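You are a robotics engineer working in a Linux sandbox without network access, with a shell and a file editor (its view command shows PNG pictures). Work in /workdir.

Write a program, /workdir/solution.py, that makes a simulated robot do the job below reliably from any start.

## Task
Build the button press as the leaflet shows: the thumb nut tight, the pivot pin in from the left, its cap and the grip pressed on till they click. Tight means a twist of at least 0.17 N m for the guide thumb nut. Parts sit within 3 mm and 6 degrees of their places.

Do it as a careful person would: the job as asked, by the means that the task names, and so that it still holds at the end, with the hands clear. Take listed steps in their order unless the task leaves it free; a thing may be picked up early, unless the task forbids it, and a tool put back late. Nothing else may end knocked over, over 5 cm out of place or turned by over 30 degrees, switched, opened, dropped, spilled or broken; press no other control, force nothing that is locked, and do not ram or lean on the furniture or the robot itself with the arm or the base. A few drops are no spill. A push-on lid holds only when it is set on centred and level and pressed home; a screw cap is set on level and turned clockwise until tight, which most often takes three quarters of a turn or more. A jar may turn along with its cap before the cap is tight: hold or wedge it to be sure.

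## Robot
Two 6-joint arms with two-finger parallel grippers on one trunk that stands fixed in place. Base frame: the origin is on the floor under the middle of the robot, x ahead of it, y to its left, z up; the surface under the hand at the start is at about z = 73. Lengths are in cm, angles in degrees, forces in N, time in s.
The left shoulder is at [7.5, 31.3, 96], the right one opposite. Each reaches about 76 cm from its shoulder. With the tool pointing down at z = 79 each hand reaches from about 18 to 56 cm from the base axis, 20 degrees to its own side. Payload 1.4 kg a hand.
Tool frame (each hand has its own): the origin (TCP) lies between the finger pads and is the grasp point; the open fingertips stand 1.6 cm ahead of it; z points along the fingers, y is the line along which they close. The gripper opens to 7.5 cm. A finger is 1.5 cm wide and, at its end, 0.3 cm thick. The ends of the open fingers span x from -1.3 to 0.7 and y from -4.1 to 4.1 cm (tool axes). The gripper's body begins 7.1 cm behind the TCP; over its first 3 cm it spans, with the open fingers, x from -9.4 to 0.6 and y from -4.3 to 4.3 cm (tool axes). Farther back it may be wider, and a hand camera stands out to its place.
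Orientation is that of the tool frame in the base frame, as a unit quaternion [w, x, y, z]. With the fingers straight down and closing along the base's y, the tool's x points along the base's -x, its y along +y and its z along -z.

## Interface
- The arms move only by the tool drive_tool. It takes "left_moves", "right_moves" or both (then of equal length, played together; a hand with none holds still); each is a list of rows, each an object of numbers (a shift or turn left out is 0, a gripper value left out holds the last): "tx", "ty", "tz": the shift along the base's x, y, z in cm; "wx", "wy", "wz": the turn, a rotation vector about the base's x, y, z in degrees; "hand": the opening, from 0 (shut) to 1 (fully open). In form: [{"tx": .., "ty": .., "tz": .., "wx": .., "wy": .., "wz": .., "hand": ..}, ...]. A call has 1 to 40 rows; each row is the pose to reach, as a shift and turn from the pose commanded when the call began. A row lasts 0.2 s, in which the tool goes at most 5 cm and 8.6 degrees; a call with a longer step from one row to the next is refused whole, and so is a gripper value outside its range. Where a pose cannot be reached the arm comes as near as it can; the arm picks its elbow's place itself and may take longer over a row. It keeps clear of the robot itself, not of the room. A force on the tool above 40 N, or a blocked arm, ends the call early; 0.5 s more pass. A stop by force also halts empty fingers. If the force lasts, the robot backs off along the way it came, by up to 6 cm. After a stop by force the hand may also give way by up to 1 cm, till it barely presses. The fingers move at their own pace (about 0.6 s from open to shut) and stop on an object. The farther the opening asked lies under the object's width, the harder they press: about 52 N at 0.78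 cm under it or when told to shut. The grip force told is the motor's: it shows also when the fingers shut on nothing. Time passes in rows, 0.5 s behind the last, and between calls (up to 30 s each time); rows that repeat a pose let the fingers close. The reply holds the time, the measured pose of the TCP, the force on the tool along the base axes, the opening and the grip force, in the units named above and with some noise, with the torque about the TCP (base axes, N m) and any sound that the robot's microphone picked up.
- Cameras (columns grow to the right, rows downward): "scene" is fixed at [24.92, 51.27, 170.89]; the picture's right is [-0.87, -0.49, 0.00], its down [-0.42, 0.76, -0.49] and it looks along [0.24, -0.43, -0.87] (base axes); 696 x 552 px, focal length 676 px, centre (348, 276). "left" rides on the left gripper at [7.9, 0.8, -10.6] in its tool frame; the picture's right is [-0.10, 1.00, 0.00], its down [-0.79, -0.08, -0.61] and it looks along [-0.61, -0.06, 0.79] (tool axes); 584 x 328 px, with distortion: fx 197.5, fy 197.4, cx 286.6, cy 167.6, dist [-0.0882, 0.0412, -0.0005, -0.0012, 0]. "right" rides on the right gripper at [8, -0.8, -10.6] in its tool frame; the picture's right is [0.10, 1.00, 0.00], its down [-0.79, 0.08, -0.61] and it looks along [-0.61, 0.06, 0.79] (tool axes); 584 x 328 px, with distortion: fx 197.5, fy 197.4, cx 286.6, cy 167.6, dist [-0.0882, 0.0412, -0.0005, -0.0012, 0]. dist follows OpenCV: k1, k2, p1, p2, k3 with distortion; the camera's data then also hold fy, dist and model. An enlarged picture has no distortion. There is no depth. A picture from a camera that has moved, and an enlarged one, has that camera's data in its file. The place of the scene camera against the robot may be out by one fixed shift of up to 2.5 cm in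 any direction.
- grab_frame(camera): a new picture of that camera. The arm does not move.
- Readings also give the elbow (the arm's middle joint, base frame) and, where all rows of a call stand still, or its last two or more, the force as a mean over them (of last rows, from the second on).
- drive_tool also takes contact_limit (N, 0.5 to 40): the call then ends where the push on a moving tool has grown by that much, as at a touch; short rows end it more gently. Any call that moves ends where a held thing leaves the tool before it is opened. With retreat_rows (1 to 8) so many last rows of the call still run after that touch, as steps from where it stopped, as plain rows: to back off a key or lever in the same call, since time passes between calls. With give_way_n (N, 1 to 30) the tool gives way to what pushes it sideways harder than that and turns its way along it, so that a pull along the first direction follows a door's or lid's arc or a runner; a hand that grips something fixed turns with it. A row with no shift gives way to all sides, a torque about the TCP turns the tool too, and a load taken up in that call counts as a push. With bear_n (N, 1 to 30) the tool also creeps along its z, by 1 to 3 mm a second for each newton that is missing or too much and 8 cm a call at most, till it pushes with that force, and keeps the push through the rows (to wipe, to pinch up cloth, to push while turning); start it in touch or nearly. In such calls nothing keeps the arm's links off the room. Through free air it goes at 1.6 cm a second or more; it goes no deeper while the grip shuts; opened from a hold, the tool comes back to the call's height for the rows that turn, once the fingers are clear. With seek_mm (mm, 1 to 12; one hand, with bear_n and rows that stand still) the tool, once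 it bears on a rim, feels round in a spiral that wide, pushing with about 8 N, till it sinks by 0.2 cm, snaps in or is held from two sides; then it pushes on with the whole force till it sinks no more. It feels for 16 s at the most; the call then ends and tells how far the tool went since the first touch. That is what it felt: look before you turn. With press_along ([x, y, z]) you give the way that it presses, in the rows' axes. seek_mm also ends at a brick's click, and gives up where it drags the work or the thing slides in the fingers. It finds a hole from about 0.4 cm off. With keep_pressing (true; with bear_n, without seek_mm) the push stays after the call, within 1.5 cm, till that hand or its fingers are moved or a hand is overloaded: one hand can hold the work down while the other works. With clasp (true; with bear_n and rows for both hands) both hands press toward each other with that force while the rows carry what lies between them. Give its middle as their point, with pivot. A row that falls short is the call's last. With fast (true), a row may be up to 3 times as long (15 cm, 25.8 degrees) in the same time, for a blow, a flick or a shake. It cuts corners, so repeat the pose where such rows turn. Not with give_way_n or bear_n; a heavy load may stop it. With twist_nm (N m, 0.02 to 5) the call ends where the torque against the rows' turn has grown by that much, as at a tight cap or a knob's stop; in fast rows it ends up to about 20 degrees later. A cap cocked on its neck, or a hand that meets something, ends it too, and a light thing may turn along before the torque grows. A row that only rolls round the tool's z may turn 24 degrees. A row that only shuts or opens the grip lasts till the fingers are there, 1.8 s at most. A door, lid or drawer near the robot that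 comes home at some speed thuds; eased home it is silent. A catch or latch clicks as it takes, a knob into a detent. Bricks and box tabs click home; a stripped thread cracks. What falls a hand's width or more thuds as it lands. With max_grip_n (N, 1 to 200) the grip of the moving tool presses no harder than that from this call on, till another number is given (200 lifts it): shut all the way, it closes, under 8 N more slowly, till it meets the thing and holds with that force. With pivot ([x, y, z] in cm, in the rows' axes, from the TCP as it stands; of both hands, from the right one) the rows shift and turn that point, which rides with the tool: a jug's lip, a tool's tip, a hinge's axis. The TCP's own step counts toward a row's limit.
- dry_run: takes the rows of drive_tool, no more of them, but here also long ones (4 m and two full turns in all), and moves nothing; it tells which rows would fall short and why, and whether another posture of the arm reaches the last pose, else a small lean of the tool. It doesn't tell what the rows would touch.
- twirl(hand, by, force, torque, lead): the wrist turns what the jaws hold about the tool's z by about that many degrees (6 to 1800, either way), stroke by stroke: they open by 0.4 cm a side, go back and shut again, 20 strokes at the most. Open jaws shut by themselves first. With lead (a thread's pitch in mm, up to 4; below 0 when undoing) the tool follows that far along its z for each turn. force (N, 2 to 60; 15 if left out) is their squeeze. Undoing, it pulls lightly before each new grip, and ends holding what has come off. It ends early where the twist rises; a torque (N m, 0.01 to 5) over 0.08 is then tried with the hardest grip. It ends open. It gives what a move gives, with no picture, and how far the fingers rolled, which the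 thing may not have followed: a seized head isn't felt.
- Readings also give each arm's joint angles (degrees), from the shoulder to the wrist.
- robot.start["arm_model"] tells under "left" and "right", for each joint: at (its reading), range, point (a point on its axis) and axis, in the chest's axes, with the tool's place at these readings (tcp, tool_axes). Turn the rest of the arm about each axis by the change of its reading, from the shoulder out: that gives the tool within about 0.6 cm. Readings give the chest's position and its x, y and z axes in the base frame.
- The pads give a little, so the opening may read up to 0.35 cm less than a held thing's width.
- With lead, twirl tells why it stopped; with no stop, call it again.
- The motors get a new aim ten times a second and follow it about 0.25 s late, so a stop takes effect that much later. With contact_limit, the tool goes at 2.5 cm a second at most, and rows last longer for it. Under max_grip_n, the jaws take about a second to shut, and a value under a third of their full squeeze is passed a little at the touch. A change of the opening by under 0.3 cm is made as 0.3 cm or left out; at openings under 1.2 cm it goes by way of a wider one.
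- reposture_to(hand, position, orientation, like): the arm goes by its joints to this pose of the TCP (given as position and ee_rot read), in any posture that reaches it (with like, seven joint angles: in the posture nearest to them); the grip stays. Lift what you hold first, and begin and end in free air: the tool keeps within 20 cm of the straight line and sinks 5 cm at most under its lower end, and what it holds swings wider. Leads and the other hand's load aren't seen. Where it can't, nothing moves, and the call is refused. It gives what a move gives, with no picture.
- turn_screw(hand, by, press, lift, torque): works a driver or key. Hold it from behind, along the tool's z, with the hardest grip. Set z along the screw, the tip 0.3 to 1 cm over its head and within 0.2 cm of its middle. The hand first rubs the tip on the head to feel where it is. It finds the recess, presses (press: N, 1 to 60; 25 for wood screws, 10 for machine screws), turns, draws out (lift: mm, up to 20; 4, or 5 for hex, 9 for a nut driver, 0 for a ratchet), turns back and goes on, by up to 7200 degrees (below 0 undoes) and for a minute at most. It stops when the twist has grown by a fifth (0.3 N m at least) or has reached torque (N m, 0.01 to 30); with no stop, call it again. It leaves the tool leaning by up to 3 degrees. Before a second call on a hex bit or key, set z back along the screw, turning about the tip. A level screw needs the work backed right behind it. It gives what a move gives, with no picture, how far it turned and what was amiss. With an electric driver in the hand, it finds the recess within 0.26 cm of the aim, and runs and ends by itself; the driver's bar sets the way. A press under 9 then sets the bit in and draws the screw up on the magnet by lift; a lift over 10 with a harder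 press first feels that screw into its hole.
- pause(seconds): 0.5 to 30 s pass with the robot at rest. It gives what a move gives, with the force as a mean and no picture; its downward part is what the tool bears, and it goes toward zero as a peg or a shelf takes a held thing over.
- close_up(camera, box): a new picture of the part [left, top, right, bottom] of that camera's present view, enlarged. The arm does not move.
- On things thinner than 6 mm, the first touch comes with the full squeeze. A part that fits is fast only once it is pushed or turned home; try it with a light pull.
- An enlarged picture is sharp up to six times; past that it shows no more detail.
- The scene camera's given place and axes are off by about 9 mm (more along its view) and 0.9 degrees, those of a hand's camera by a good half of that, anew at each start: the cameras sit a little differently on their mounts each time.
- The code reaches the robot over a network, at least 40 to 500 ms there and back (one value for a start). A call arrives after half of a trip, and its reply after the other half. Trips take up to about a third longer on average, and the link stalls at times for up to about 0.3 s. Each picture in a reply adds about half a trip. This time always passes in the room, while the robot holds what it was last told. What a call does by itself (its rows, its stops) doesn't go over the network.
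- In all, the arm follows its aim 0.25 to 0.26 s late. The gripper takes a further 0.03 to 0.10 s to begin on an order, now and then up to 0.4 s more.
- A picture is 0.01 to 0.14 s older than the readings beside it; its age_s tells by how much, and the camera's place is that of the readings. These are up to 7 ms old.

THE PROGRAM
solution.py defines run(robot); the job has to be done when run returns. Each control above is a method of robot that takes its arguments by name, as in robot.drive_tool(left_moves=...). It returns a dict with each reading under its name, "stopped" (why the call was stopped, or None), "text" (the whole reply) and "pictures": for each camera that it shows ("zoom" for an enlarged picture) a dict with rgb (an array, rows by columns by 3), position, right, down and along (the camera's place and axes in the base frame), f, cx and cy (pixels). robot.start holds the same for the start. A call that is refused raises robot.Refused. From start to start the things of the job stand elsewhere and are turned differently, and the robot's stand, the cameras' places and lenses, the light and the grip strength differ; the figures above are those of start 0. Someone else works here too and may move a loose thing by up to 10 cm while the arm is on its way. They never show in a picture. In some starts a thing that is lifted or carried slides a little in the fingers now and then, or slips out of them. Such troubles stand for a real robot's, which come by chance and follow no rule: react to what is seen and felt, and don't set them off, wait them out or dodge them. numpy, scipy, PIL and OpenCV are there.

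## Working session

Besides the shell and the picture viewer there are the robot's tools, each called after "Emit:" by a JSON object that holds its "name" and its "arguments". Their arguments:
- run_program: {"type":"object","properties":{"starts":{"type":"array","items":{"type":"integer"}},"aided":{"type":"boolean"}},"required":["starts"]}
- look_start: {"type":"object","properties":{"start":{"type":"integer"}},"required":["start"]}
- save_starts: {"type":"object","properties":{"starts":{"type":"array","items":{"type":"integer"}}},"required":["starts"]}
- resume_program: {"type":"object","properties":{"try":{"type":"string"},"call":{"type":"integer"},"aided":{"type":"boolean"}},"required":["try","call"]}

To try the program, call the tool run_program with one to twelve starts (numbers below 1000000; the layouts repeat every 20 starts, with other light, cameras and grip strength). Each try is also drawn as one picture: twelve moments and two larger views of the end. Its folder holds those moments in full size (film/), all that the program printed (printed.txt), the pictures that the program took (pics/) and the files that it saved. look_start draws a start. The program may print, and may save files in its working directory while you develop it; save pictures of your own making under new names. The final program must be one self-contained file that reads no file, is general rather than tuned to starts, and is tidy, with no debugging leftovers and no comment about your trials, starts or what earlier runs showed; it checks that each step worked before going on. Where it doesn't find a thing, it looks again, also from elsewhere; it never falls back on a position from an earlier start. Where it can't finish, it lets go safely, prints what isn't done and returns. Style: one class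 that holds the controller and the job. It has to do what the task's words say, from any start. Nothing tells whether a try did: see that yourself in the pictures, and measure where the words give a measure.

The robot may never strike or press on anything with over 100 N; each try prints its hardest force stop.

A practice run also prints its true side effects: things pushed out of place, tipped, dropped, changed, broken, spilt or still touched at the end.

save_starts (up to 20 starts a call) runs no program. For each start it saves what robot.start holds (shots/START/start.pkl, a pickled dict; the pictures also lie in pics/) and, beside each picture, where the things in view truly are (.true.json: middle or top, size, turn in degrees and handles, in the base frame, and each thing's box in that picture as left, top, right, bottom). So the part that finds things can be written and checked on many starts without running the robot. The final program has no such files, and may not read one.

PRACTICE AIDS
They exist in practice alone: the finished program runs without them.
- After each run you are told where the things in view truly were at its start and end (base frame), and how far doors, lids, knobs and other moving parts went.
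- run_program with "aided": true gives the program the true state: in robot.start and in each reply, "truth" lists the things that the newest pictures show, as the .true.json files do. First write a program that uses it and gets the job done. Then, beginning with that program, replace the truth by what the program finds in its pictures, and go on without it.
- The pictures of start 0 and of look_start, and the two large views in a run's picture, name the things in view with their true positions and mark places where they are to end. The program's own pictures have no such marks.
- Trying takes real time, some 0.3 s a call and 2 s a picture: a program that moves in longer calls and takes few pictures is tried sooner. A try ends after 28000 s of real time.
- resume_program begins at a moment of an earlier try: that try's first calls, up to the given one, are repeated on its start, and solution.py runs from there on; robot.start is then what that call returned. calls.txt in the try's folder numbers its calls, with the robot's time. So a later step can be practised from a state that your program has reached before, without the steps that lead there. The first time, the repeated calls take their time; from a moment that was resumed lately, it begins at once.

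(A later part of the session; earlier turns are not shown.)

```bash
cd /workdir; cat src/h_job.py
```

```text
    # ------------------------------------------------------------ the steps of the leaflet

    def leave(self, hand, seat):
        """Makes sure that the held part is at its seat, leaves it there and draws the hand back."""
        name = self.held[hand][0]
        self.sight(hand, seat, self.off_seat(hand, seat)[2])
        if np.hypot(*self.off_seat(hand, seat)[:2]) > .5:
            raise Trouble(f'the {name} is beside its place')
        self.let_go(hand)
        self.seated[name] = inverse(self.frame()) @ self.work() @ PARTS[name].seat
        self.slide(hand, self.tool(hand) @ shift(0, 0, -2.5), .6)

    def insert(self, name):
        """Puts a part into its hole or over its stud."""
        hand, seat = self.fetch(name)
        self.approach(hand, seat, PARTS[name].depth)
        self.enter(hand, seat, PARTS[name].depth)
        if not self.lower(hand, seat, RELEASE.get(name, 0.), 4, twist=4 * (name == 'guide')):
            raise Trouble(f'the {name} sticks')
        self.leave(hand, seat)

    def put_spring(self, name):
        hand, seat = self.fetch(name)
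        self.approach(hand, seat, 0)
        for _ in range(4):
            self.align(hand, seat, .35, .07)
            self.stroke(hand, seat, [(rows, 0, 0, -.1, 0, 0, 0, 0, 0, -.7) for rows in (3, 2)])
            if np.hypot(*self.off_seat(hand, seat)[:2]) < .2:
                break
            self.slide(hand, self.over_seat(hand, seat, .5), .4, free=False)
        self.lower(hand, seat, 0, 1, 1.5)
        self.leave(hand, seat)

    def put_ram(self, name):
        """The ram passes through the spring, wherever that stands, and takes it along to the bush's bore."""
        hand, seat = self.fetch(name)
        self.focus_on('spring')
        self.approach(hand, seat, PARTS[name].depth)
        self.align(hand, seat, 9.5, .07)
        self.stroke(hand, seat, [(4, 0, 0, 7.8, 0, 0, 0, 0, 0, 0)])
        if not self.sight(hand, seat, 7.8) or np.hypot(*self.off_seat(hand, seat)[:2]) > .45:
            raise Trouble('the ram is not in the spring')
        self.focus_on(None)
        self.align(hand, seat, 7.2, .07)
        self.stroke(hand, seat, [(5, 0, 0, 5.5, 0, 0, 0, 0, 0, -1.5)])
        if not self.lower(hand, seat, .3, 4, 2):
            raise Trouble('the ram sticks')
        self.seated['spring'] = PARTS['spring'].seat
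        self.leave(hand, seat)

    def put_lever(self, name):
        """The lever dips into the fork with one edge first, and is laid down with its hole in line with the fork's."""
        hand, seat = self.fetch(name)
        self.approach(hand, seat, PARTS[name].depth)

        def dip(side, keys):
            return self.stroke(hand, seat, [(rows, side * x, 0, z, 0, side * lean, 0, side * push, 0, -press)
                                            for rows, x, z, lean, push, press in keys])

        for side in (1, -1) * 3:
            self.align(hand, seat, 2.9, .08)
            level = 2.15 - max(dip(side, [(3, -.25, 2.9, 12, 0, 0), (4, -.25, 2.15, 12, 0, 1), (1, -.25, 2.15, 12, 0, 1)])[2] - 2.25, 0)
            off = dip(side, [(2, -.25, level, 12, 0, 1.5), (4, 0, level - .1, 12, 1.2, 1.5), (5, 0, level - .4, 0, .6, 1), (2, 0, level - .5, 0, 0, 1)])
            if off[2] < 2.1 and abs(off[0]) < .4 and self.lower(hand, seat, .6, 2, 1.):
                self.align(hand, seat, .25, .06)
                self.stroke(hand, seat, [(rows, 0, 0, -.1, 0, 0, 0, 0, 0, 0) for rows in (3, 2)])
                return self.leave(hand, seat)
            self.slide(hand, self.over_seat(hand, seat, 3.2), .4, free=False)
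        raise Trouble('the lever does not go into the fork')

    def put_cap(self, name):
        """The left hand keeps the pin's head against the fork while the right one puts the cap on its end."""
        hand, seat = self.fetch(name)
        self.approach(hand, seat, PARTS[name].depth)
        self.align(hand, seat, 1.7, .1)
        across = self.frame()[:3, 0]
        self.brace('left', 'pin', across, 32)
        for _ in range(3):
            self.push('left', shift(.3 * across) @ self.tool('left'), PINCH, np.outer([2, 3.5, 3.5], across))
            backed = self.tool('left')
            self.enter(hand, seat, PARTS[name].depth)
            self.lower(hand, seat, .1)
            self.press(hand, -across, 'left', across, lambda force: force - 2, (12, 20, 27))
            self.sight(hand, seat, 0)
            if self.snapped() or (backed - self.tool('left'))[:3, 3] @ across + self.off_seat(hand, seat)[2] < .5:
                self.leave(hand, seat)
                return self.unhand('left')
            self.slide(hand, self.over_seat(hand, seat, 2), .4, free=False)
        raise Trouble('the cap does not go on the pin')

    def put_grip(self, name):
        """The rod gives way to the lightest touch, so the grip can't feel its way: it is aimed anew till it slides on."""
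        hand, seat = self.fetch(name)
        mouth = PARTS[name].depth
        self.focus_on('lever')
        self.approach(hand, seat, mouth)
        for attempt in range(12):
            self.align(hand, seat, mouth + .35, .05)
            aim = self.random.normal(size=2) * .07 * (attempt > 1)
            height = self.stroke(hand, seat, [(rows, *aim, mouth - 1, 0, 0, 0, 0, 0, 0) for rows in (6, 2)])[2]
            if height < mouth - .45 and self.sight(hand, seat, height) and np.hypot(*self.off_seat(hand, seat)[:2]) < .5:
                self.lower(hand, seat, 0)
                return self.leave(hand, seat)
            self.slide(hand, shift(self.work()[:3, :3] @ seat[:3, 2] * (mouth + .6 - height)) @ self.tool(hand), .4, free=False)
            if attempt % 3 == 2:
                self.watch_seat(hand, seat, mouth, True)
        raise Trouble('the grip does not go on the rod')

    def unhand(self, hand):
        self.follow(hand, self.joints(hand)[None], free=False)
        self.set_gap(hand, self.gap[hand] + 1.4)
        self.slide(hand, self.tool(hand) @ shift(0, 0, -2.5), .6)

    def snap_cap(self):
        """Squeezes the pin's head and the cap in one hand. They barely fit, so one finger first leans on the head."""
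        grasps = pose(tool_axes(*np.meshgrid([90, -90], np.arange(-60, 76, 5.))), PIVOT + .2 * X).reshape(-1, 4, 4) @ shift(-PINCH)
        hand, grasp = self.best_of({hand: self.grasp_worth(hand, grasps, FULL_GAP, ['pin', 'cap', 'arm']) for hand in SIDE}, grasps)
        side = -np.sign(grasp[0, 1])
        finger = shift(0, side * FULL_GAP / 2, FINGERTIP[2])
        start = grasp @ nudge(finger, np.array([0, .3 * side, -2.4, 10 * side, 0, 0])) @ inverse(finger)
        self.go_over(hand, start, FULL_GAP, 1.5)
        self.slide(hand, self.frame() @ start, .5)
        self.see_frame(self.look(hand, apply(self.frame(), PIVOT), 7))
        self.settle(hand, self.frame() @ start, finger[:3, 3], within=.12)
        keys = [(4, .3, 1, 10, 0, 0), (3, -.2, 1, 10, 3, 0), (2, -.2, 1, 10, 3, 0), (5, -.2, .8, 0, 2.5, 0), (4, -.15, 0, 0, 1, 1.5)]
        self.trace(hand, self.frame() @ grasp @ finger, finger, [(rows, 0, side * out, -back, side * lean, 0, 0, 0, -side * push, ahead)
                                                                 for rows, out, back, lean, push, ahead in keys])
        if between(self.frame() @ grasp, self.tool(hand))[2] > -.8:
            self.follow(hand, self.joints(hand)[None], free=False)
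            self.set_gap(hand, 0, max_grip_n=200)
            self.note(self.robot.pause(seconds=.5))
            self.set_gap(hand, FULL_GAP)
        self.slide(hand, self.tool(hand) @ shift(0, 0, -3), .5, free=False)
        return self.snapped()

    def snap_grip(self):
        """One hand pushes the grip along the rod while the other holds the base down, lest the frame tip."""
        back = -self.place_of('grip')[:3, 2]
        knob = self.seated['grip'] @ KNOB_GRASPS
        ends = []
        for hand in SIDE:
            pushes = self.grasp_worth(hand, knob, KNOB.width + 1.2, ['grip', 'arm'], back, 48)
            holds = self.grasp_worth(OTHER[hand], BASE_HOLDS @ shift(0, 0, -.5), 0, ['arm'], -Z, 42)
            qs = self.reach(OTHER[hand], self.frame() @ BASE_HOLDS)[0]
            for i in np.argsort(-pushes)[:20]:
                boxes = self.arm_boxes(hand, self.reach(hand, self.frame() @ knob[i])[0])
                to_links = distance(arm_balls(OTHER[hand], qs), boxes).min(1) - LINK_RADIUS
                worth = holds * np.clip(np.minimum(self.room(OTHER[hand], qs, 0, boxes)[1], to_links) / 3, 0, 1)
                ends.append((pushes[i] + worth.max(), hand, knob[i], BASE_HOLDS[worth.argmax()]))
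        _, hand, grasp, hold = max(ends, key=lambda end: end[0])
        helper = OTHER[hand]
        self.park(hand)
        self.go_over(helper, hold, 0, 2)
        self.slide(helper, self.frame() @ hold @ shift(0, 0, -.2), .5)
        self.push(helper, self.frame() @ hold, FINGERTIP, np.outer([1, 3, 3], -Z))
        self.go_over(hand, grasp, KNOB.width + 1.4, 2.5, False)
        self.close_on(hand, grasp, KNOB.width)
        self.press(hand, back, helper, -Z, lambda force: np.minimum(1.3 * force - 7, 29), (22, 27, 31, 35, 39, 43))
        self.unhand(hand)
        self.slide(helper, shift(0, 0, 2.5) @ self.tool(helper), .6)
        return self.snapped()

    def centre_lever(self):
        """The lever has play in the fork; fingers that close on its ball from both sides set it straight."""
        grasps = PARTS['grip'].seat @ KNOB_GRASPS
        grasps, aside = grasps[np.abs(grasps[:, 0, 1]) > .99], 0.
        for attempt in range(5):
            self.see_seated('grip')
            off = apply(self.seated['grip'], middle_of('grip'))[0]
            if abs(off) < .14 + .03 * attempt:
                return
            aside -= off * .8 * (attempt > 0)
            worths = {hand: self.grasp_worth(hand, grasps, KNOB.width + 2.2, ['grip', 'arm']) for hand in SIDE}
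            hand, grasp = self.best_of(worths, shift(aside * X) @ grasps)
            self.go_over(hand, grasp, KNOB.width + 2.2, 2.5)
            self.close_on(hand, grasp, KNOB.width, 15)
            self.unhand(hand)
        raise Trouble('the lever does not stay straight')

    def nut_strokes(self):
        """The hand, and its grasps on the nut from the start of a stroke to its end."""
        T, plans = self.frame() @ PARTS['nut'].seat @ shift(0, 0, .25), []
        for hand in SIDE:
            cost = self.costs(hand, 'nut', T, GRASPS['nut'], True)
            for count in range(4, 12):
                worst = np.max([np.roll(cost, -k, 1) for k in range(count + 1)], 0) + np.abs(TILTS)[:, None] / 90 - count / 6
                tilt, spin = np.unravel_index(worst.argmin(), worst.shape)
                plans.append((worst.min(), hand, TILTS[tilt], spin * 10 - 180 + np.arange(2 * count, -1, -1) * 5.))
        cost, hand, tilt, spins = min(plans, key=lambda plan: plan[0])
        if not np.isfinite(cost):
            raise Trouble('there is no room to turn the nut')
        return hand, inverse(self.frame()) @ T @ grasp_poses(PARTS['nut'], np.full(len(spins), tilt), spins)

    def tighten_nut(self):
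        """Turns the nut down stroke by stroke till it twice stands a twist well over the one asked for."""
        hand, grasps = self.nut_strokes()
        wide = PARTS['nut'].width + .8
        self.go_over(hand, grasps[-1], wide + .4, 2.5)
        self.slide(hand, self.frame() @ grasps[-1], .6)
        stops = 0
        for stroke in range(int(3600 / (5 * len(grasps)))):
            qs = self.reach(hand, self.frame() @ grasps)[0]
            back = forward(hand, self.aims_for(hand, np.r_[self.joints(hand)[None], qs[::-2], qs[:1]])[0])
            self.drive({hand: back}, {hand: np.r_[[wide] * (len(back) - 1), 0]}, max_grip_n=50 if stops else 25)
            if abs(self.gap[hand] - PARTS['nut'].width) > .45:
                break
            done = self.follow(hand, qs[1:], free=False, twist_nm=FIRM_TWIST if stops else .15)
            early = np.linalg.norm(between(self.frame() @ grasps[-1], self.tool(hand))[3:]) > 2.5 * len(grasps) - 5
            stops = 0 if done else stops + (early or not stops)
            if stops > 2:
                break
            if stroke % 8 == 7:
                self.see_frame(self.look(hand, apply(self.frame(), STUD), 9))
        self.unhand(hand)
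        return stops > 2

    def see_seated(self, name):
        """Looks at a part that was left at its seat and tells whether it sits well; one that is gone is forgotten."""
        part, marks = PARTS[name], apply(self.place_of(name), core_of(name))
        point = apply(self.place_of(name), np.array(part.hold) * [0, 0, 1])
        marks = np.r_[[point], marks[distance(marks, boxes_at(self.frame(), FRAME_BOXES)) > .1]]
        self.focus_on(name)
        sightings = 0
        for _ in range(4):
            hand = self.view_from_near(point, marks, [*self.seated])
            if not self.look_at_frame(hand, point, 15 if name == 'grip' else 9, 1.):
                self.check_frame()
                point = apply(self.place_of(name), np.array(part.hold) * [0, 0, 1])
            elif self.see_focus(hand, point, 3.5 + .2 * size_of(name), 1.2):
                sightings += 1
                off = between(part.seat, self.seated[name])
                well = -.6 < off[2] < SEATED_BELOW.get(name, .3) and np.hypot(*off[:2]) < SEATED_WITHIN.get(name, .25)
                if well or sightings > 1:
                    break
        self.focus_on(None)
        if not sightings:
            self.forget(name)
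            raise Lost(f'the {name} is not at its place')
        return well

    def to_do(self):
        return [name for name in STEPS if name not in self.fast]

    def do_step(self):
        """Puts the next part on, checks it and makes it fast."""
        name = self.to_do()[0]
        passed = dict(ram='spring', pin='lever').get(name)
        if passed and name not in self.seated and name in self.tried and not self.see_seated(passed):
            self.fast.discard(passed)
            return
        self.tried.add(name)
        if name not in self.seated or not self.see_seated(name):
            self.heard = ''
            dict(spring=self.put_spring, ram=self.put_ram, lever=self.put_lever, cap=self.put_cap,
                 grip=self.put_grip).get(name, self.insert)(name)
            if not self.see_seated(name):
                raise Trouble(f'the {name} does not sit well')
        fasten = dict(nut=self.tighten_nut, cap=self.snap_cap, grip=self.snap_grip).get(name)
        if fasten and not (name != 'nut' and self.snapped()) and not fasten():
            raise Trouble(f'the {name} is not fast')
        if name == 'grip':
            self.centre_lever()
            self.fast.discard('die')  # it only stands in its hole, so the snap may have jolted it
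        self.fast.add(name)
        self.failed = {hand: [] for hand in SIDE}

    def recover(self, trouble):
        print('Trying again, as', trouble)
        for hand in SIDE:
            self.failed[hand].append(self.tool(hand))
        self.free_hands()

    def free_hands(self):
        self.focus_on(None)
        for hand in SIDE:
            if hand in self.held:
                self.withdraw(hand)
                self.set_down(hand)
            elif self.gripping(hand):
                self.unhand(hand)

    def withdraw(self, hand):
        """Draws the held part out of its seat, if it is in it."""
        part = PARTS[self.held[hand][0]]
        seat = self.frame() @ part.seat
        off = apply(inverse(seat), self.load(hand)[:3, 3])
        if np.hypot(*off[:2]) < 2.8 and -1 < off[2] < part.depth + .7:
            self.slide(hand, shift(seat[:3, 2] * (part.depth + 1 - off[2])) @ self.tool(hand), .4, free=False)
            self.check_load(hand)

    def take_bearings(self):
        """Finds the frame and learns the arms' errors from it, which is void if it is moved meanwhile."""
        self.state, self.spread, self.frame_anchor = 0 * FIRST_DOUBT, np.diag(FIRST_DOUBT ** 2), None
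        self.find_frame()
        self.see_surroundings()
        before = inverse(self.camera('scene')) @ self.frame()
        for hand in sorted(SIDE, key=lambda hand: -SIDE[hand] * self.frame()[1, 3]):
            self.calibrate(hand)
            self.park_both()
        self.check_frame()
        if np.linalg.norm(between(self.camera('scene') @ before, self.frame())[[0, 1, 5]] * STANCE_CM) > 1.5:
            raise Trouble('the frame has been moved')

    def get_ready(self):
        """Finds the frame, what stands around and the parts."""
        self.fixtures = [box_of((TABLE_FRONT, 120), (-40, 25), (TABLE, TABLE + 24))]
        self.park_both()
        self.persist(self.take_bearings, remedy=self.park_both)
        self.see_surroundings()
        self.persist(self.survey)
        self.see_surroundings()

    def persist(self, task, *arguments, remedy=None):
        """Does a task, and after trouble frees the hands, looks around and tries again."""
        trouble = None
        for _ in range(6):
            try:
                if trouble:
                    self.recover(trouble)
                    (remedy or self.survey)()
                return task(*arguments)
            except Trouble as new:
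                trouble = new
        raise trouble

    def assemble(self):
        """Does the steps in their order; the frame is brought home first, and again if someone moves it."""
        stance = np.zeros(3)
        for _ in range(2 * len(STEPS)):
            if not self.to_do():
                break
            self.persist(self.survey)
            if np.linalg.norm(stance_gap(stance, stance_of(self.frame())) * STANCE_CM) > 5 and 'lever' not in self.seated:
                with suppress(Trouble):
                    self.bring_home()
                stance = stance_of(self.frame())
            self.persist(self.do_step)

    def build(self):
        try:
            self.get_ready()
            self.assemble()
        except Trouble as trouble:
            print('Stopped, as', trouble)
            with suppress(Trouble):
                self.free_hands()
        print('Not done: ' + ', '.join(self.to_do()) if self.to_do() else 'The press is built.')
        self.park_both()


def run(robot):
    PressBuilder(robot).build()
```

```bash
cd /workdir; cat src/f_parts.py
```

```text
    # ------------------------------------------------------------ planning grasps

    def costs(self, hand, name, T, grasps, seating, slack=0., skew=0):
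        """For each grasp: the cost of taking the part at T or of leaving it there; infinite where it can't be done."""
        part, width = PARTS[name], width_of(name, grasps.reshape(-1, 4, 4)[0])
        if seating:
            rises = [T @ shift(0, 0, RELEASE.get(name, 0.)), T @ shift(0, 0, part.depth + .5)]
        else:
            rises = shift(np.outer([0, LIFT.get(name, 1.5)], Z)) @ askew(name, T, skew)
        tools = np.array([rises[0] @ grasps, rises[1] @ grasps, rises[0] @ grasps @ shift(0, 0, -2 if seating else -4)])
        q, spare = self.reach(hand, tools)
        spare = spare.min(0) + 3 * slack
        cost = np.where(spare > (3 if seating else 5), 2 * np.clip(1 - spare / 16, 0, 1) ** 2 + np.abs(q[0, ..., 4]) / 300, np.inf)
        if not seating and not slack:
            roll = np.abs(tools[0, ..., 2, 1])
            cost += np.where(roll < .17, 20 * np.maximum(roll - .09, 0), np.inf)
        boxes, wide = self.obstacles(hand, [name, 'arm']), width + 1 if seating else opening(width, skew)
        for stage, gap in enumerate((wide, width, wide)):
            left = np.isfinite(cost)
            if left.any():
                share = self.room(hand, q[stage][left], gap, boxes)[0]
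                cost[left] += np.where(share > -slack, 1.5 * (1 - np.minimum(share, 1)) ** 2, np.inf)
        left = np.isfinite(cost)
        mark = apply(rises[1], .3 * Z) if seating else apply(T, middle_of(name))
        eyes = (tools[1 if seating else 2][left] @ self.mount(hand))[:, :3, 3]
        crossing = SIDE[hand] * (T[1, 3] - apply(tools[0][left], -WRIST_TO_TOOL)[:, 1])
        cost[left] += hidden(eyes, mark, moved(self.frame(), FRAME_SHAPE)['solids']) + seating * np.clip(crossing / 20, 0, 1)
        return cost + self.dislike(hand, tools[0])

    def dislike(self, hand, tools):
        """How much tool poses are like those in which this hand has failed at the present step."""
        return sum(np.clip(3 * (tools[..., :3, :3] * T[:3, :3]).sum((-1, -2)) - 7.5, 0, 1)
                   * (np.linalg.norm(tools[..., :3, 3] - T[:3, 3], axis=-1) < 8) for T in self.failed[hand])

    def options(self, hand, name, T, grasps, seating=False, skew=0):
        """The least cost of each kind of these grasps at T, and the grasp that has it."""
        cost = self.costs(hand, name, T, grasps, seating, skew=skew)
        best = np.arange(len(grasps)), cost.argmin(1)
        return cost[best], grasps[best]

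    @staticmethod
    def liking(name):
        """What each kind of grasp costs by itself; the grip must not hide the rod from the hand's own camera."""
        tilts = np.repeat(TILTS, len(GRASPS[name]) // len(TILTS))
        if name == 'grip':
            return np.clip((48 - np.abs(tilts - 37)) / 5, 0, 6)
        return np.abs(tilts - TILT.get(name, 25)) / 60

    def seating_costs(self, hand, name):
        return self.options(hand, name, self.frame() @ PARTS[name].seat, GRASPS[name], True)[0] + self.liking(name)

    def spots(self, name, rests, keep_off=()):
        """Free places on the table where a part may be set down in these ways, as its poses, and the room around them."""
        grid = np.array([(x, y, self.level()) for x in range(33, 62, 3) for y in range(-58, 41, 3)], float)
        boxes = self.obstacles('left', [name, 'arm'])[1:] + list(keep_off)
        rests = [pose(turn(2, heading(self.frame()[:3, 0]) + a)) @ rest for rest in rests
                 for a in ([0] if is_round(name, rest) else REST_TURNS.get(name, range(0, 360, 45)))]
        places = np.array([shift(grid) @ rest for rest in rests]).reshape(-1, 4, 4)
        points = apply(places, corners_of(PARTS[name].boxes))
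        free = np.minimum(distance(points, boxes).min(1), 1 + points[..., 0].min(1) - TABLE_FRONT)
        return places[free > 3.5], free[free > 3.5]

    def plan(self, name, detour=DETOUR, keep_off=None):
        """The first leg of the best way to a part's seat; with keep_off, only to a handy place outside those boxes."""
        hands = SEATED_BY.get(name, SIDE)
        seats = {hand: self.seating_costs(hand, name) if keep_off is None else self.liking(name) for hand in hands}
        takes = [(hand, GRASPS[name], 0, *self.options(hand, name, self.loose[name], GRASPS[name])) for hand in SIDE]
        legs = [Leg((cost + seats[hand]).min(), hand, grasps[(cost + seats[hand]).argmin()], 0, None)
                for hand, _, _, cost, grasps in takes if hand in hands and keep_off is None]
        best = min(legs, key=lambda leg: leg.cost, default=NO_LEG)
        ways = RESTS[name][:1 if PARTS[name].spins else None]
        for rests in (ways[:1], ways):
            best = self.best_leg(name, best, detour, takes, seats, self.spots(name, rests, keep_off or ()), 10)
            if np.isfinite(best.cost):
                return best
        axes = GRASPS[name][:, 0, :3, 2]
        seats = {hand: np.minimum(seat, 3 + (seat + angle(axes[:, None], axes) / 25).min(1)) for hand, seat in seats.items()}
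        best = self.best_leg(name, best, 0, self.makeshifts(name), seats, self.spots(name, ways, keep_off or ()), None)
        if np.isfinite(best.cost):
            return best
        if name in self.faint:
            self.refute(name)
        raise Trouble(f'there is no way to take the {name}')

    def makeshifts(self, name):
        """The best ways to take a loose part when it may also be held crosswise, or turn between the fingers."""
        takes = []
        for hand, table, skew in product(SIDE, [GRASPS[name], *makeshift_tables(name)], range(-45, 46, 15)):
            width = width_of(name, table[0, 0])
            if abs(skew) < 55 - 7 * width:
                cost, grasps = self.options(hand, name, self.loose[name], table, skew=skew)
                takes.append((hand, table, skew, cost + abs(skew) * (1 + width) / 40, grasps))
        return sorted((take for take in takes if np.isfinite(take[3]).any()), key=lambda take: take[3].min())[:4]

    def best_leg(self, name, best, detour, takes, seats, spots, count):
        """The best leg so far, or a better one to one of the spots, from which the part can be taken on to its seat.

        A take is a hand, a table of grasps, a skew and its options; count is how many kinds of grasp are weighed."""
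        takes = [take for take in takes if np.isfinite(take[3]).any()]
        ends = [(hand, GRASPS[name], seat) for hand, seat in seats.items() if np.isfinite(seat).any()]
        starts = [(hand, table, cost) for hand, table, _, cost, _ in takes]
        if not starts or not ends:
            return best
        least = detour + sum(min(cost.min() for *_, cost in choices) for choices in (starts, ends))
        if best.cost < least + .7:
            return best
        places, free = (values[::1 + len(values) // 1500 // 2 * 2] for values in spots)
        ranks = sum(np.min([self.reach_hints(places, *choice, count) for choice in choices], 0) for choices in (starts, ends))
        ranks += nearest(places[:, :3, 3], [self.loose[name][:3, 3]]) / 60 - free / 9 + self.random.random(len(free))
        for tried, place in enumerate(places[np.argsort(ranks)][:40]):
            if best.cost < least + .7 + .1 * tried:
                break
            onward = min(self.best_grasp(name, place, *end, count)[0] for end in ends)
            for hand, table, skew, take, grasps in takes if np.isfinite(onward) else ():
                cost, kind, grasp = self.best_grasp(name, place, hand, table, take, count)
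                if detour + cost + onward < best.cost:
                    best = Leg(detour + cost + onward, hand, grasps[kind], skew, place @ grasp @ inverse(grasps[kind]))
        return best

    def best_grasp(self, name, place, hand, table, other_end, count):
        """The best grasp at a place on the table, given what each kind of grasp costs at the leg's other end."""
        kinds = np.argsort(other_end)[:np.isfinite(other_end).sum()][:count]
        cost, grasps = self.options(hand, name, place, table[kinds])
        best = (cost + other_end[kinds]).argmin()
        return cost[best] + other_end[kinds[best]], kinds[best], grasps[best]

    def reach_hints(self, places, hand, table, other_end, count):
        """A quick guess, by reach alone, of the cost of the best grasp at each place."""
        hints = np.full(len(places), 99.)
        for kind in np.argsort(other_end)[:np.isfinite(other_end).sum()][:count]:
            grasps = table[kind, ::2]
            closing, pointing = (places[:, 2, :3] @ grasps[:, :3, axis].T for axis in (1, 2))
            i, j = np.nonzero((np.abs(closing) < .2) & (pointing < -.62))
            spare = self.reach(hand, places[i] @ grasps[j])[1]
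            np.minimum.at(hints, i, other_end[kind] + np.clip(2 - spare / 10, 0, 9) ** 2)
        return hints

    # ------------------------------------------------------------ taking a part

    def see_loose(self, name, T, view, reach, rises=(0,)):
        """A loose part's pose as a view shows it within reach of T, or None."""
        middle, upright, view = middle_of(name), is_round(name, T), self.covered(view, name)
        guesses = [shift(0, 0, rise) @ swung(T, middle, a) for a in ((0,) if upright or reach < 1 else (0, -8, 8)) for rise in rises]
        match = search(PARTS[name].shape, guesses, view, reach, level_trust(T, 1, .01 if upright else 8), middle, True, tries=3 + len(guesses))
        return match.pose if self.worth(name, match, view) > .33 else None

    def see_held(self, hand, camera=None):
        """Corrects the estimates from a view of the held part; tells whether it is seen, or None if it is out of sight."""
        name, camera = self.held[hand][0], camera or hand
        part, T = PARTS[name], self.load(hand)
        ends = apply(T, [(0, 0, 0), np.array(part.hold) + Z])
        view = self.covered(self.look(camera, ends.mean(0), 1.8 + np.linalg.norm(ends[1] - ends[0]) / 2), name)
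        shown = len(outline(part.shape, T, view))
        if shown < 35:
            return None
        pinch, closing, best = apply(T, np.array(part.hold) + .7 * Z), self.tool(hand)[:3, 1], None
        for turns, cm, degrees, enough in (([0], .2, 2.5, .3), ([0, -7, 7, -15, 15, -25, 25], .5, 4, .4)):
            trust = np.linalg.inv(self.slip(hand, cm, degrees) + np.diag([.1, .1, .1, .3, .3, .3]) ** 2)
            guesses = pose(rotation(np.outer(turns, closing)), pinch) @ shift(-pinch) @ T
            match = search(part.shape, guesses, view, 2.5 * cm, trust, part.hold, tries=3 + len(turns))
            if match.count > .6 * shown and match.score > max(enough, best.score + .08 if best else 0):
                best = match
            if match.score > .42:
                break
        for _ in range(2 if best else 0):
            if self.learn_part(view, best, lambda state: self.load(hand, state)):
                return True
            if best.score < .42:
                break
            self.unsettle_load(hand, .5, 10)
        return False

    def clear_of(self, hand, q):
        """Parks the other arm if it is near that posture of this one."""
        if self.room(hand, q, FULL_GAP, self.arm_boxes(OTHER[hand]))[1] < 3.5:
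            self.park(OTHER[hand])

    def take(self, hand, name, grasp, skew=0):
        """Takes a loose part; returns False if it is not where it was thought to be."""
        place, width = self.loose[name], width_of(name, grasp)
        gap = opening(width, skew)
        q = self.reach(hand, askew(name, place, skew) @ grasp @ shift(0, 0, -4))[0]
        self.clear_of(hand, q)
        self.travel(hand, q, gap)
        for back, reach, rises in ((1.8, 2., (0, -.5, .5)), (0, .6, (0,))):
            view = self.look(hand, apply(place, middle_of(name)), 1.5 + back / 2 + size_of(name) / 2)
            seen = self.see_loose(name, place, view, reach, rises)
            if seen is None and back and self.shows(view, name):
                self.forget(name)
                return False
            place = place if seen is None else seen
            self.loose[name] = levelled(self.loose[name], place)
            T = askew(name, place, skew) @ grasp
            if self.reach(hand, T)[1] < -3:
                return False
            self.slide(hand, T @ shift(0, 0, -back), 1.)
            self.settle(hand, T @ shift(0, 0, -back), (0, 0, 1), within=.25 if back else .12, tries=3)
        self.set_gap(hand, 0, max_grip_n=SQUEEZE.get(name, 200))
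        if not -.45 < self.gap[hand] - width < .25 + abs(skew) / 15:
            self.set_gap(hand, gap)
            return False
        del self.loose[name]
        self.note_load(hand, name, askew(name, place, skew * (self.gap[hand] < width + .25)))
        self.slide(hand, shift(0, 0, LIFT.get(name, 1.5) + .5) @ self.tool(hand), .6, free=False)
        self.check_load(hand)
        self.see_held(hand)
        return True

    def fitting(self, hand, T, seating):
        """The pose T, turned about the part's axis so that it suits the present grasp; None if no turn does."""
        name = self.held[hand][0]
        spins = pose(turn(2, np.arange(-180, 180, 5.) if PARTS[name].spins is None else [0]))
        cost = self.costs(hand, name, T, spins @ inverse(self.in_hand(hand)), seating, .7)
        return T @ spins[cost.argmin()] if np.isfinite(cost.min()) else None

    def carry(self, hand, T):
        """Takes the held part to a pose in free air."""
        q = self.reach(hand, T @ inverse(self.in_hand(hand)))[0]
        self.clear_of(hand, q)
        self.travel(hand, q)
        self.check_load(hand)
        self.unsettle_load(hand, .06, .7)

    def let_go(self, hand):
        """Takes the load off the arm and opens the fingers; returns where the part is left."""
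        self.check_load(hand)
        T = self.load(hand)
        self.follow(hand, self.joints(hand)[None], free=False)
        self.set_gap(hand, self.gap[hand] + 1.35)
        del self.held[hand]
        return T

    def set_down(self, hand, place=None, keep_off=()):
        """Sets the held part down at a place on the table, or else at the nearest free one."""
        name = self.held[hand][0]
        places = self.spots(name, RESTS[name], keep_off)[0]
        near = self.place_of(name) if place is None else place
        laid_out = np.abs(places[:, 2, 2] - RESTS[name][0][2, 2]) < .1
        places = places[np.argsort(np.linalg.norm(places[:, :3, 3] - near[:3, 3], axis=1) - 25 * laid_out)][:300]
        fits = (self.fitting(hand, T, False) for T in ([] if place is None else [place]) + list(places))
        place = next((T for T in fits if T is not None), None)
        if place is None:
            return self.lay_down(hand)
        self.put_on_table(hand, place)

    def put_on_table(self, hand, place):
        name = self.held[hand][0]
        self.carry(hand, shift(0, 0, 1.5) @ place)
        self.see_held(hand)
        tools = shift(np.outer([1.1, .7, .4, .1, -.1, -.3, -.3, -.3], Z)) @ place @ inverse(self.in_hand(hand))
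< truncated lines 251-266 >
...]:
            rest = pose(turns[i], -(points @ turns[i, 2]).min() * Z)
            places, free = self.spots(name, pose(turn(2, [0, 180])) @ rest)
            q, spare = self.reach(hand, places @ grasp)
            worth = np.minimum(spare, 15) + 2 * free - nearest(places[:, :3, 3], [HANDY * [1, SIDE[hand], 1]]) / 2 - 99 * (spare < 4)
            for j in np.argsort(-worth)[:min(20, (spare > 4).sum())]:
                if self.room(hand, q[j], width, self.obstacles(hand, [name, 'arm']))[0] > -1:
                    return missing[i], places[j]
        return np.inf, None

    def lay_down(self, hand):
        """Lets the held part settle on a free place from an attitude in which it will not stay."""
        name = self.held[hand][0]
        place = self.leaning_places(hand, name, inverse(self.in_hand(hand)))[1]
        if place is None:
            raise Trouble(f'there is no place to set the {name} down')
        self.put_on_table(hand, place)
        self.forget(name)

    def tumble(self, name):
        """Takes a flat part that lies the wrong way up, and leans it over so far that it settles a better way."""
        legs = []
        for hand, _, skew, cost, grasps in self.makeshifts(name):
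            kinds = np.flatnonzero(cost < cost.min() + 2)
            for kind in {cost.argmin(), *(kinds[(self.loose[name] @ grasps[kinds])[:, 2, 0].argsort()[[0, -1]]])}:
                missing, place = self.leaning_places(hand, name, grasps[kind])
                legs.append(Leg(cost[kind] + missing / 20, hand, grasps[kind], skew, place))
        best = min(legs, key=lambda leg: leg.cost, default=NO_LEG)
        if not np.isfinite(best.cost):
            raise Trouble(f'there is no way to turn the {name} over')
        if self.take(best.hand, name, best.grasp, best.skew):
            self.lay_down(best.hand)

    def fetch(self, name):
        """Gets a part into a hand that can seat it; returns the hand and the seat, turned to suit the grasp."""
        if name in self.seated:
            return self.retake(name)
        detour = DETOUR
        for _ in range(8):
            if name not in self.loose:
                self.survey()
            if PARTS[name].spins and self.loose[name][2, 2] < .9:
                self.tumble(name)
                continue
            _, hand, grasp, skew, place = self.plan(name, detour)
            if not self.take(hand, name, grasp, skew):
                self.failed[hand].append(self.tool(hand))
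                self.survey()
                continue
            seat = self.fitting(hand, self.frame() @ PARTS[name].seat, True) if place is None else None
            if seat is not None:
                return hand, inverse(self.frame()) @ seat
            self.set_down(hand, place)
            detour *= 2
        raise Trouble(f'the {name} could not be taken')

    def retake(self, name):
        """Draws a part that is amiss at its seat out again; returns the hand and the seat."""
        part, plans = PARTS[name], []
        for hand in SEATED_BY.get(name, SIDE):
            cost, grasps = self.options(hand, name, self.place_of(name), GRASPS[name], True)
            cost += self.liking(name)
            plans.append((cost.min(), hand, self.seated[name] @ grasps[cost.argmin()]))
        cost, hand, grasp = min(plans, key=lambda plan: plan[0])
        if not np.isfinite(cost):
            raise Trouble(f'there is no way to take the {name} again')
        self.go_over(hand, grasp, part.width + 1.4, 2.5)
        self.close_on(hand, grasp, part.width, SQUEEZE.get(name, 200))
        self.note_load(hand, name, self.frame() @ self.seated.pop(name))
        self.withdraw(hand)
        return hand, part.seat

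    # ------------------------------------------------------------ bringing a part to its seat

    def over_seat(self, hand, seat, height):
        """The tool pose that has the held part that high over a seat (given in the frame's axes)."""
        return self.work() @ seat @ shift(0, 0, height) @ inverse(self.in_hand(hand))

    def off_seat(self, hand, seat):
        """The held part's shift and turn from a seat, in the seat's axes."""
        return between(self.work() @ seat, self.load(hand))

    def sight(self, hand, seat, height):
        """Looks at the frame, the held part and the part in focus with each hand's camera that has them in view.

        Tells whether all that should be seen was seen."""
        self.check_load(hand)
        point = apply(self.work() @ seat, (0, 0, height))
        radius = 7 + 5 * (self.held[hand][0] == 'lever') + max(distance(point, boxes_at(self.frame(), FRAME_BOXES)) - 2, 0)
        frames, parts, bases = [], [], []
        for camera in (hand, OTHER[hand]):
            ray = apply(inverse(self.camera(camera)), point)
            if camera == hand or np.abs(ray[:2]).max() < .8 * ray[2] < 30:
                frames.append(self.look_at_frame(camera, point, radius))
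                if frames[-1] or camera == hand:
                    parts.append(self.see_held(hand, camera))
                if frames[-1] and self.focus:
                    bases.append(self.see_focus(camera, point, 4.5))
        if not any(frames):
            raise Lost('the frame is not where it was')
        return all(any(seen) or False not in seen for seen in (parts, bases))

    def approach(self, hand, seat, height):
        """Carries the held part over its seat and has the other hand watch."""
        self.carry(hand, self.work() @ seat @ shift(0, 0, height + 1))
        self.watch_seat(hand, seat, height)

    def watch_seat(self, hand, seat, height, anew=False):
        rises = [.2, .6, 1.1, .8 + PARTS[self.held[hand][0]].hold[2] / 2] + [-1] * bool(self.focus)
        marks = apply(self.work() @ seat, np.outer(np.add(height, rises), Z))
        self.watch(hand, marks[1], marks, anew)

    def align(self, hand, seat, height, within):
        """Brings the held part over a seat by sight."""
        name, misses = self.held[hand][0], 0
        for look in range(5):
            before = self.off_seat(hand, seat)
            if not self.sight(hand, seat, height):
                misses += 1
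                if misses > 2 or self.gripping(OTHER[hand]):
                    raise Trouble(f'the {name} or its place is not seen')
                self.watch_seat(hand, seat, height, True)
                continue
            off, T = self.off_seat(hand, seat), self.over_seat(hand, seat, height)
            if self.reach(hand, T)[1] < -1:
                raise Trouble(f'the {hand} hand cannot reach the place of the {name}')
            far = np.linalg.norm(off[:3] - height * Z) > .5 or np.linalg.norm(off[3:]) > 3
            if far:
                self.slide(hand, T, .5)
            self.settle(hand, T, self.in_hand(hand)[:3, 3], (self.work() @ seat)[:3, 2], within)
            if np.linalg.norm(off[:3] - before[:3]) < .25 and (look or not far):
                return

    def stroke(self, hand, seat, keys):
        """Traces keys from a seat with the held part, which may touch something; returns how far off the seat it ends."""
        self.trace(hand, self.work() @ seat, self.in_hand(hand), keys)
        self.check_load(hand)
        self.unsettle_load(hand, .04, .7)
        self.unsettle_focus(.5)
        return self.off_seat(hand, seat)

    def leanings(self, hand, seat, height):
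        """Directions across the seat in which there is room to lean the held part, the surest first."""
        name = self.held[hand][0]
        ahead = heading(inverse(self.in_hand(hand))[:3, 2])
        ways = turn(2, ahead + np.array([90, -90, 180, 135, -135, 0]))[..., 0]
        leans = np.c_[0 * ways + height * Z, np.cross(Z, ways) * ENTRY[name][1]]
        q, spare = self.reach(hand, nudge(self.work() @ seat, leans) @ inverse(self.in_hand(hand)))
        share = np.minimum(self.room(hand, q, self.gap[hand], self.obstacles(hand))[0], spare / 4)
        return ways[np.argsort(-np.minimum(share, .3), kind='stable')[:max(2, (share > 0).sum())]]

    def lean_in(self, hand, seat, mouth, way):
        """Leaning, the held part dips into its seat's mouth, is pushed against the wall and comes upright."""
        back, lean = ENTRY[self.held[hand][0]]
        self.stroke(hand, seat, [np.r_[rows, (mouth + height) * Z - way * back * behind, np.cross(Z, way) * lean * share, way * push - press * Z]
                                 for rows, behind, height, share, push, press in [
                                     (3, 1, .5, 1, 0, 0), (4, 1, 0, 1, 0, 3), (1, 1, 0, 1, 0, 4), (4, 0, -.1, 1, 1.8, 4),
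                                     (1, 0, -.1, 1, 1.8, 4), (6, 0, -.1, -.2, 1, 4), (2, 0, -.2, 0, 0, 3)]])

    def rock(self, hand, seat, newtons=4., twist=0.):
        """Wobbles the held part about its leading end while it is pushed along its seat's axis."""
        height = self.off_seat(hand, seat)[2] - .1
        keys = [np.r_[1, 0, 0, height, 2.5 * np.cos(a), 2.5 * np.sin(a), twist * np.sin(a / 2), 0, 0, -newtons]
                for a in np.arange(12) * np.pi / 3]
        return self.stroke(hand, seat, keys + [np.r_[2, 0, 0, height, 0, 0, 0, 0, 0, -newtons]])

    def enter(self, hand, seat, mouth, tries=9):
        """Feels the held part into its seat's mouth: straight at first, and leaning if that fails."""
        name = self.held[hand][0]
        deep = mouth - ENTERED.get(name, .4)
        for attempt in range(tries):
            self.align(hand, seat, mouth + .3, .06)
            if attempt and attempt % 2 == 0:
                ways = self.leanings(hand, seat, mouth)
                self.lean_in(hand, seat, mouth, ways[(attempt // 2 - 1) % len(ways)])
            else:
                aim, axis = seat @ shift(self.random.normal(size=3) * [.1, .1, 0] * (attempt > 1)), (self.work() @ seat)[:3, 2]
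                self.correct(hand, self.over_seat(hand, aim, mouth - .15), self.in_hand(hand)[:3, 3], axis, force=-axis)
            off = self.off_seat(hand, seat)
            for least in (-.2, .1, .2):
                if deep < off[2] < mouth - least and np.hypot(*off[:2]) < .6:
                    off = self.rock(hand, seat, twist=3 * (name == 'guide'))
            if off[2] <= deep and np.hypot(*off[:2]) < .45:
                return
            self.slide(hand, self.over_seat(hand, seat @ shift(off[:3] * [1, 1, 0]), mouth + .7), .4, free=False)
            if attempt % 3 == 2 and not self.gripping(OTHER[hand]):
                self.watch_seat(hand, seat, mouth, True)
        raise Trouble(f'the {name} does not go in')

    def lower(self, hand, seat, height, tries=3, newtons=3., twist=0.):
        """Pushes the held part along its seat's axis by stages, rocking it where it sticks; tells whether it got to the height."""
        off, stuck = self.off_seat(hand, seat), 0
        while off[2] > height + .15 and stuck < tries:
            before, goal = off[2], max(height, off[2] - .9)
            off = self.stroke(hand, seat, [np.r_[rows, off[:2] * .5, goal, 0, 0, 0, 0, 0, -newtons] for rows in (3, 1)])
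            if off[2] > max(goal + .15, before - .3):
                stuck += 1
                off = self.rock(hand, seat, newtons + stuck, twist) if stuck < tries else off
        return off[2] < height + .3

    # ------------------------------------------------------------ pressing a part home with both hands

    def strength(self, hand, q, way):
        """The force with which a hand can push that way before its aim leads it too far."""
        lead = give(hand, q, PINCH, 30 * way)
        return 30 * MOST_LEAD / np.abs(lead).max() if self.spare_angle(hand, q + lead) > -1 else 0.

    def grasp_worth(self, hand, grasps, gap, without, way=None, enough=20):
        """For tool poses in the frame's axes: how well the hand gets there and pushes that way; 0 where it can't."""
        q, spare = self.reach(hand, np.array([self.frame() @ grasps @ shift(0, 0, -back) for back in (0, 2.5)]))
        able, worth = np.flatnonzero((spare.min(0) > 3) & (np.abs(q[0, :, 4]) < 72)), np.zeros(len(grasps))
        for i, room in zip(able, self.room(hand, q[:, able], gap, self.obstacles(hand, without))[0].min(0) if len(able) else ()):
            if room > -.1:
                force = enough if way is None else min(self.strength(hand, q[0, i], way), enough)
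                worth[i] = force + 6 * min(room, 1) + min(spare[:, i].min(), 12) / 4 + self.random.random()
        return worth * .9 ** self.dislike(hand, self.frame() @ grasps)

    @staticmethod
    def best_of(worths, grasps):
        hand = max(worths, key=lambda hand: worths[hand].max())
        if worths[hand].max() < 12:
            raise Trouble('no hand can take hold of the press')
        return hand, grasps[worths[hand].argmax()]

    def go_over(self, hand, grasp, gap, back, alone=True):
        """Brings a hand to back cm short of a tool pose in the frame's axes, and looks at the frame from there."""
        q = self.reach(hand, self.frame() @ grasp @ shift(0, 0, -back))[0]
        if alone:
            self.clear_of(hand, q)
        self.travel(hand, q, gap)
        if not self.look_at_frame(hand, apply(self.frame() @ grasp, PINCH), 10, .5):
            self.check_frame()

    def close_on(self, hand, grasp, width, squeeze=200):
        self.slide(hand, self.frame() @ grasp, .7)
        self.settle(hand, self.frame() @ grasp, PINCH, within=.1)
        self.set_gap(hand, 0, max_grip_n=squeeze)
        if abs(self.gap[hand] - width) > .5:
            raise Trouble(f'the {hand} hand did not get hold')

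    def brace(self, hand, name, way, enough):
        """Closes a hand on a seated part, in a posture from which it can push that way."""
        part = PARTS[name]
        grasps = part.seat @ GRASPS[name].reshape(-1, 4, 4)
        grasp = self.best_of({hand: self.grasp_worth(hand, grasps, part.width + 1.2, [name], way, enough)}, grasps)[1]
        self.go_over(hand, grasp, part.width + 1.4, 2.5, False)
        self.close_on(hand, grasp, part.width)

    def press(self, hand, way, helper, counter, share, levels):
        """One hand pushes ever harder, and the other with a share of that the counter way, till it snaps."""
        starts = {arm: self.tool(arm) for arm in SIDE}
        most = self.strength(helper, self.joints(helper), counter)
        for level in levels:
            forces = level * np.array([.2, .45, .7, .9, 1, 1, 1, .75, .5, .25, 0, 0])
            holds = np.clip(share(np.maximum(forces, np.roll(forces, -1) * (forces > 0))), 0, most)
            self.drive({hand: self.pushing(hand, starts[hand], PINCH, np.outer(forces, way)),
                        helper: self.pushing(helper, starts[helper], PINCH, np.outer(holds, counter))})
            if self.snapped() or max(np.linalg.norm((self.tool(arm) - starts[arm])[:3, 3]) for arm in SIDE) > 2.5:
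                break

    def snapped(self):
        return 'snap' in self.heard or 'click' in self.heard
```

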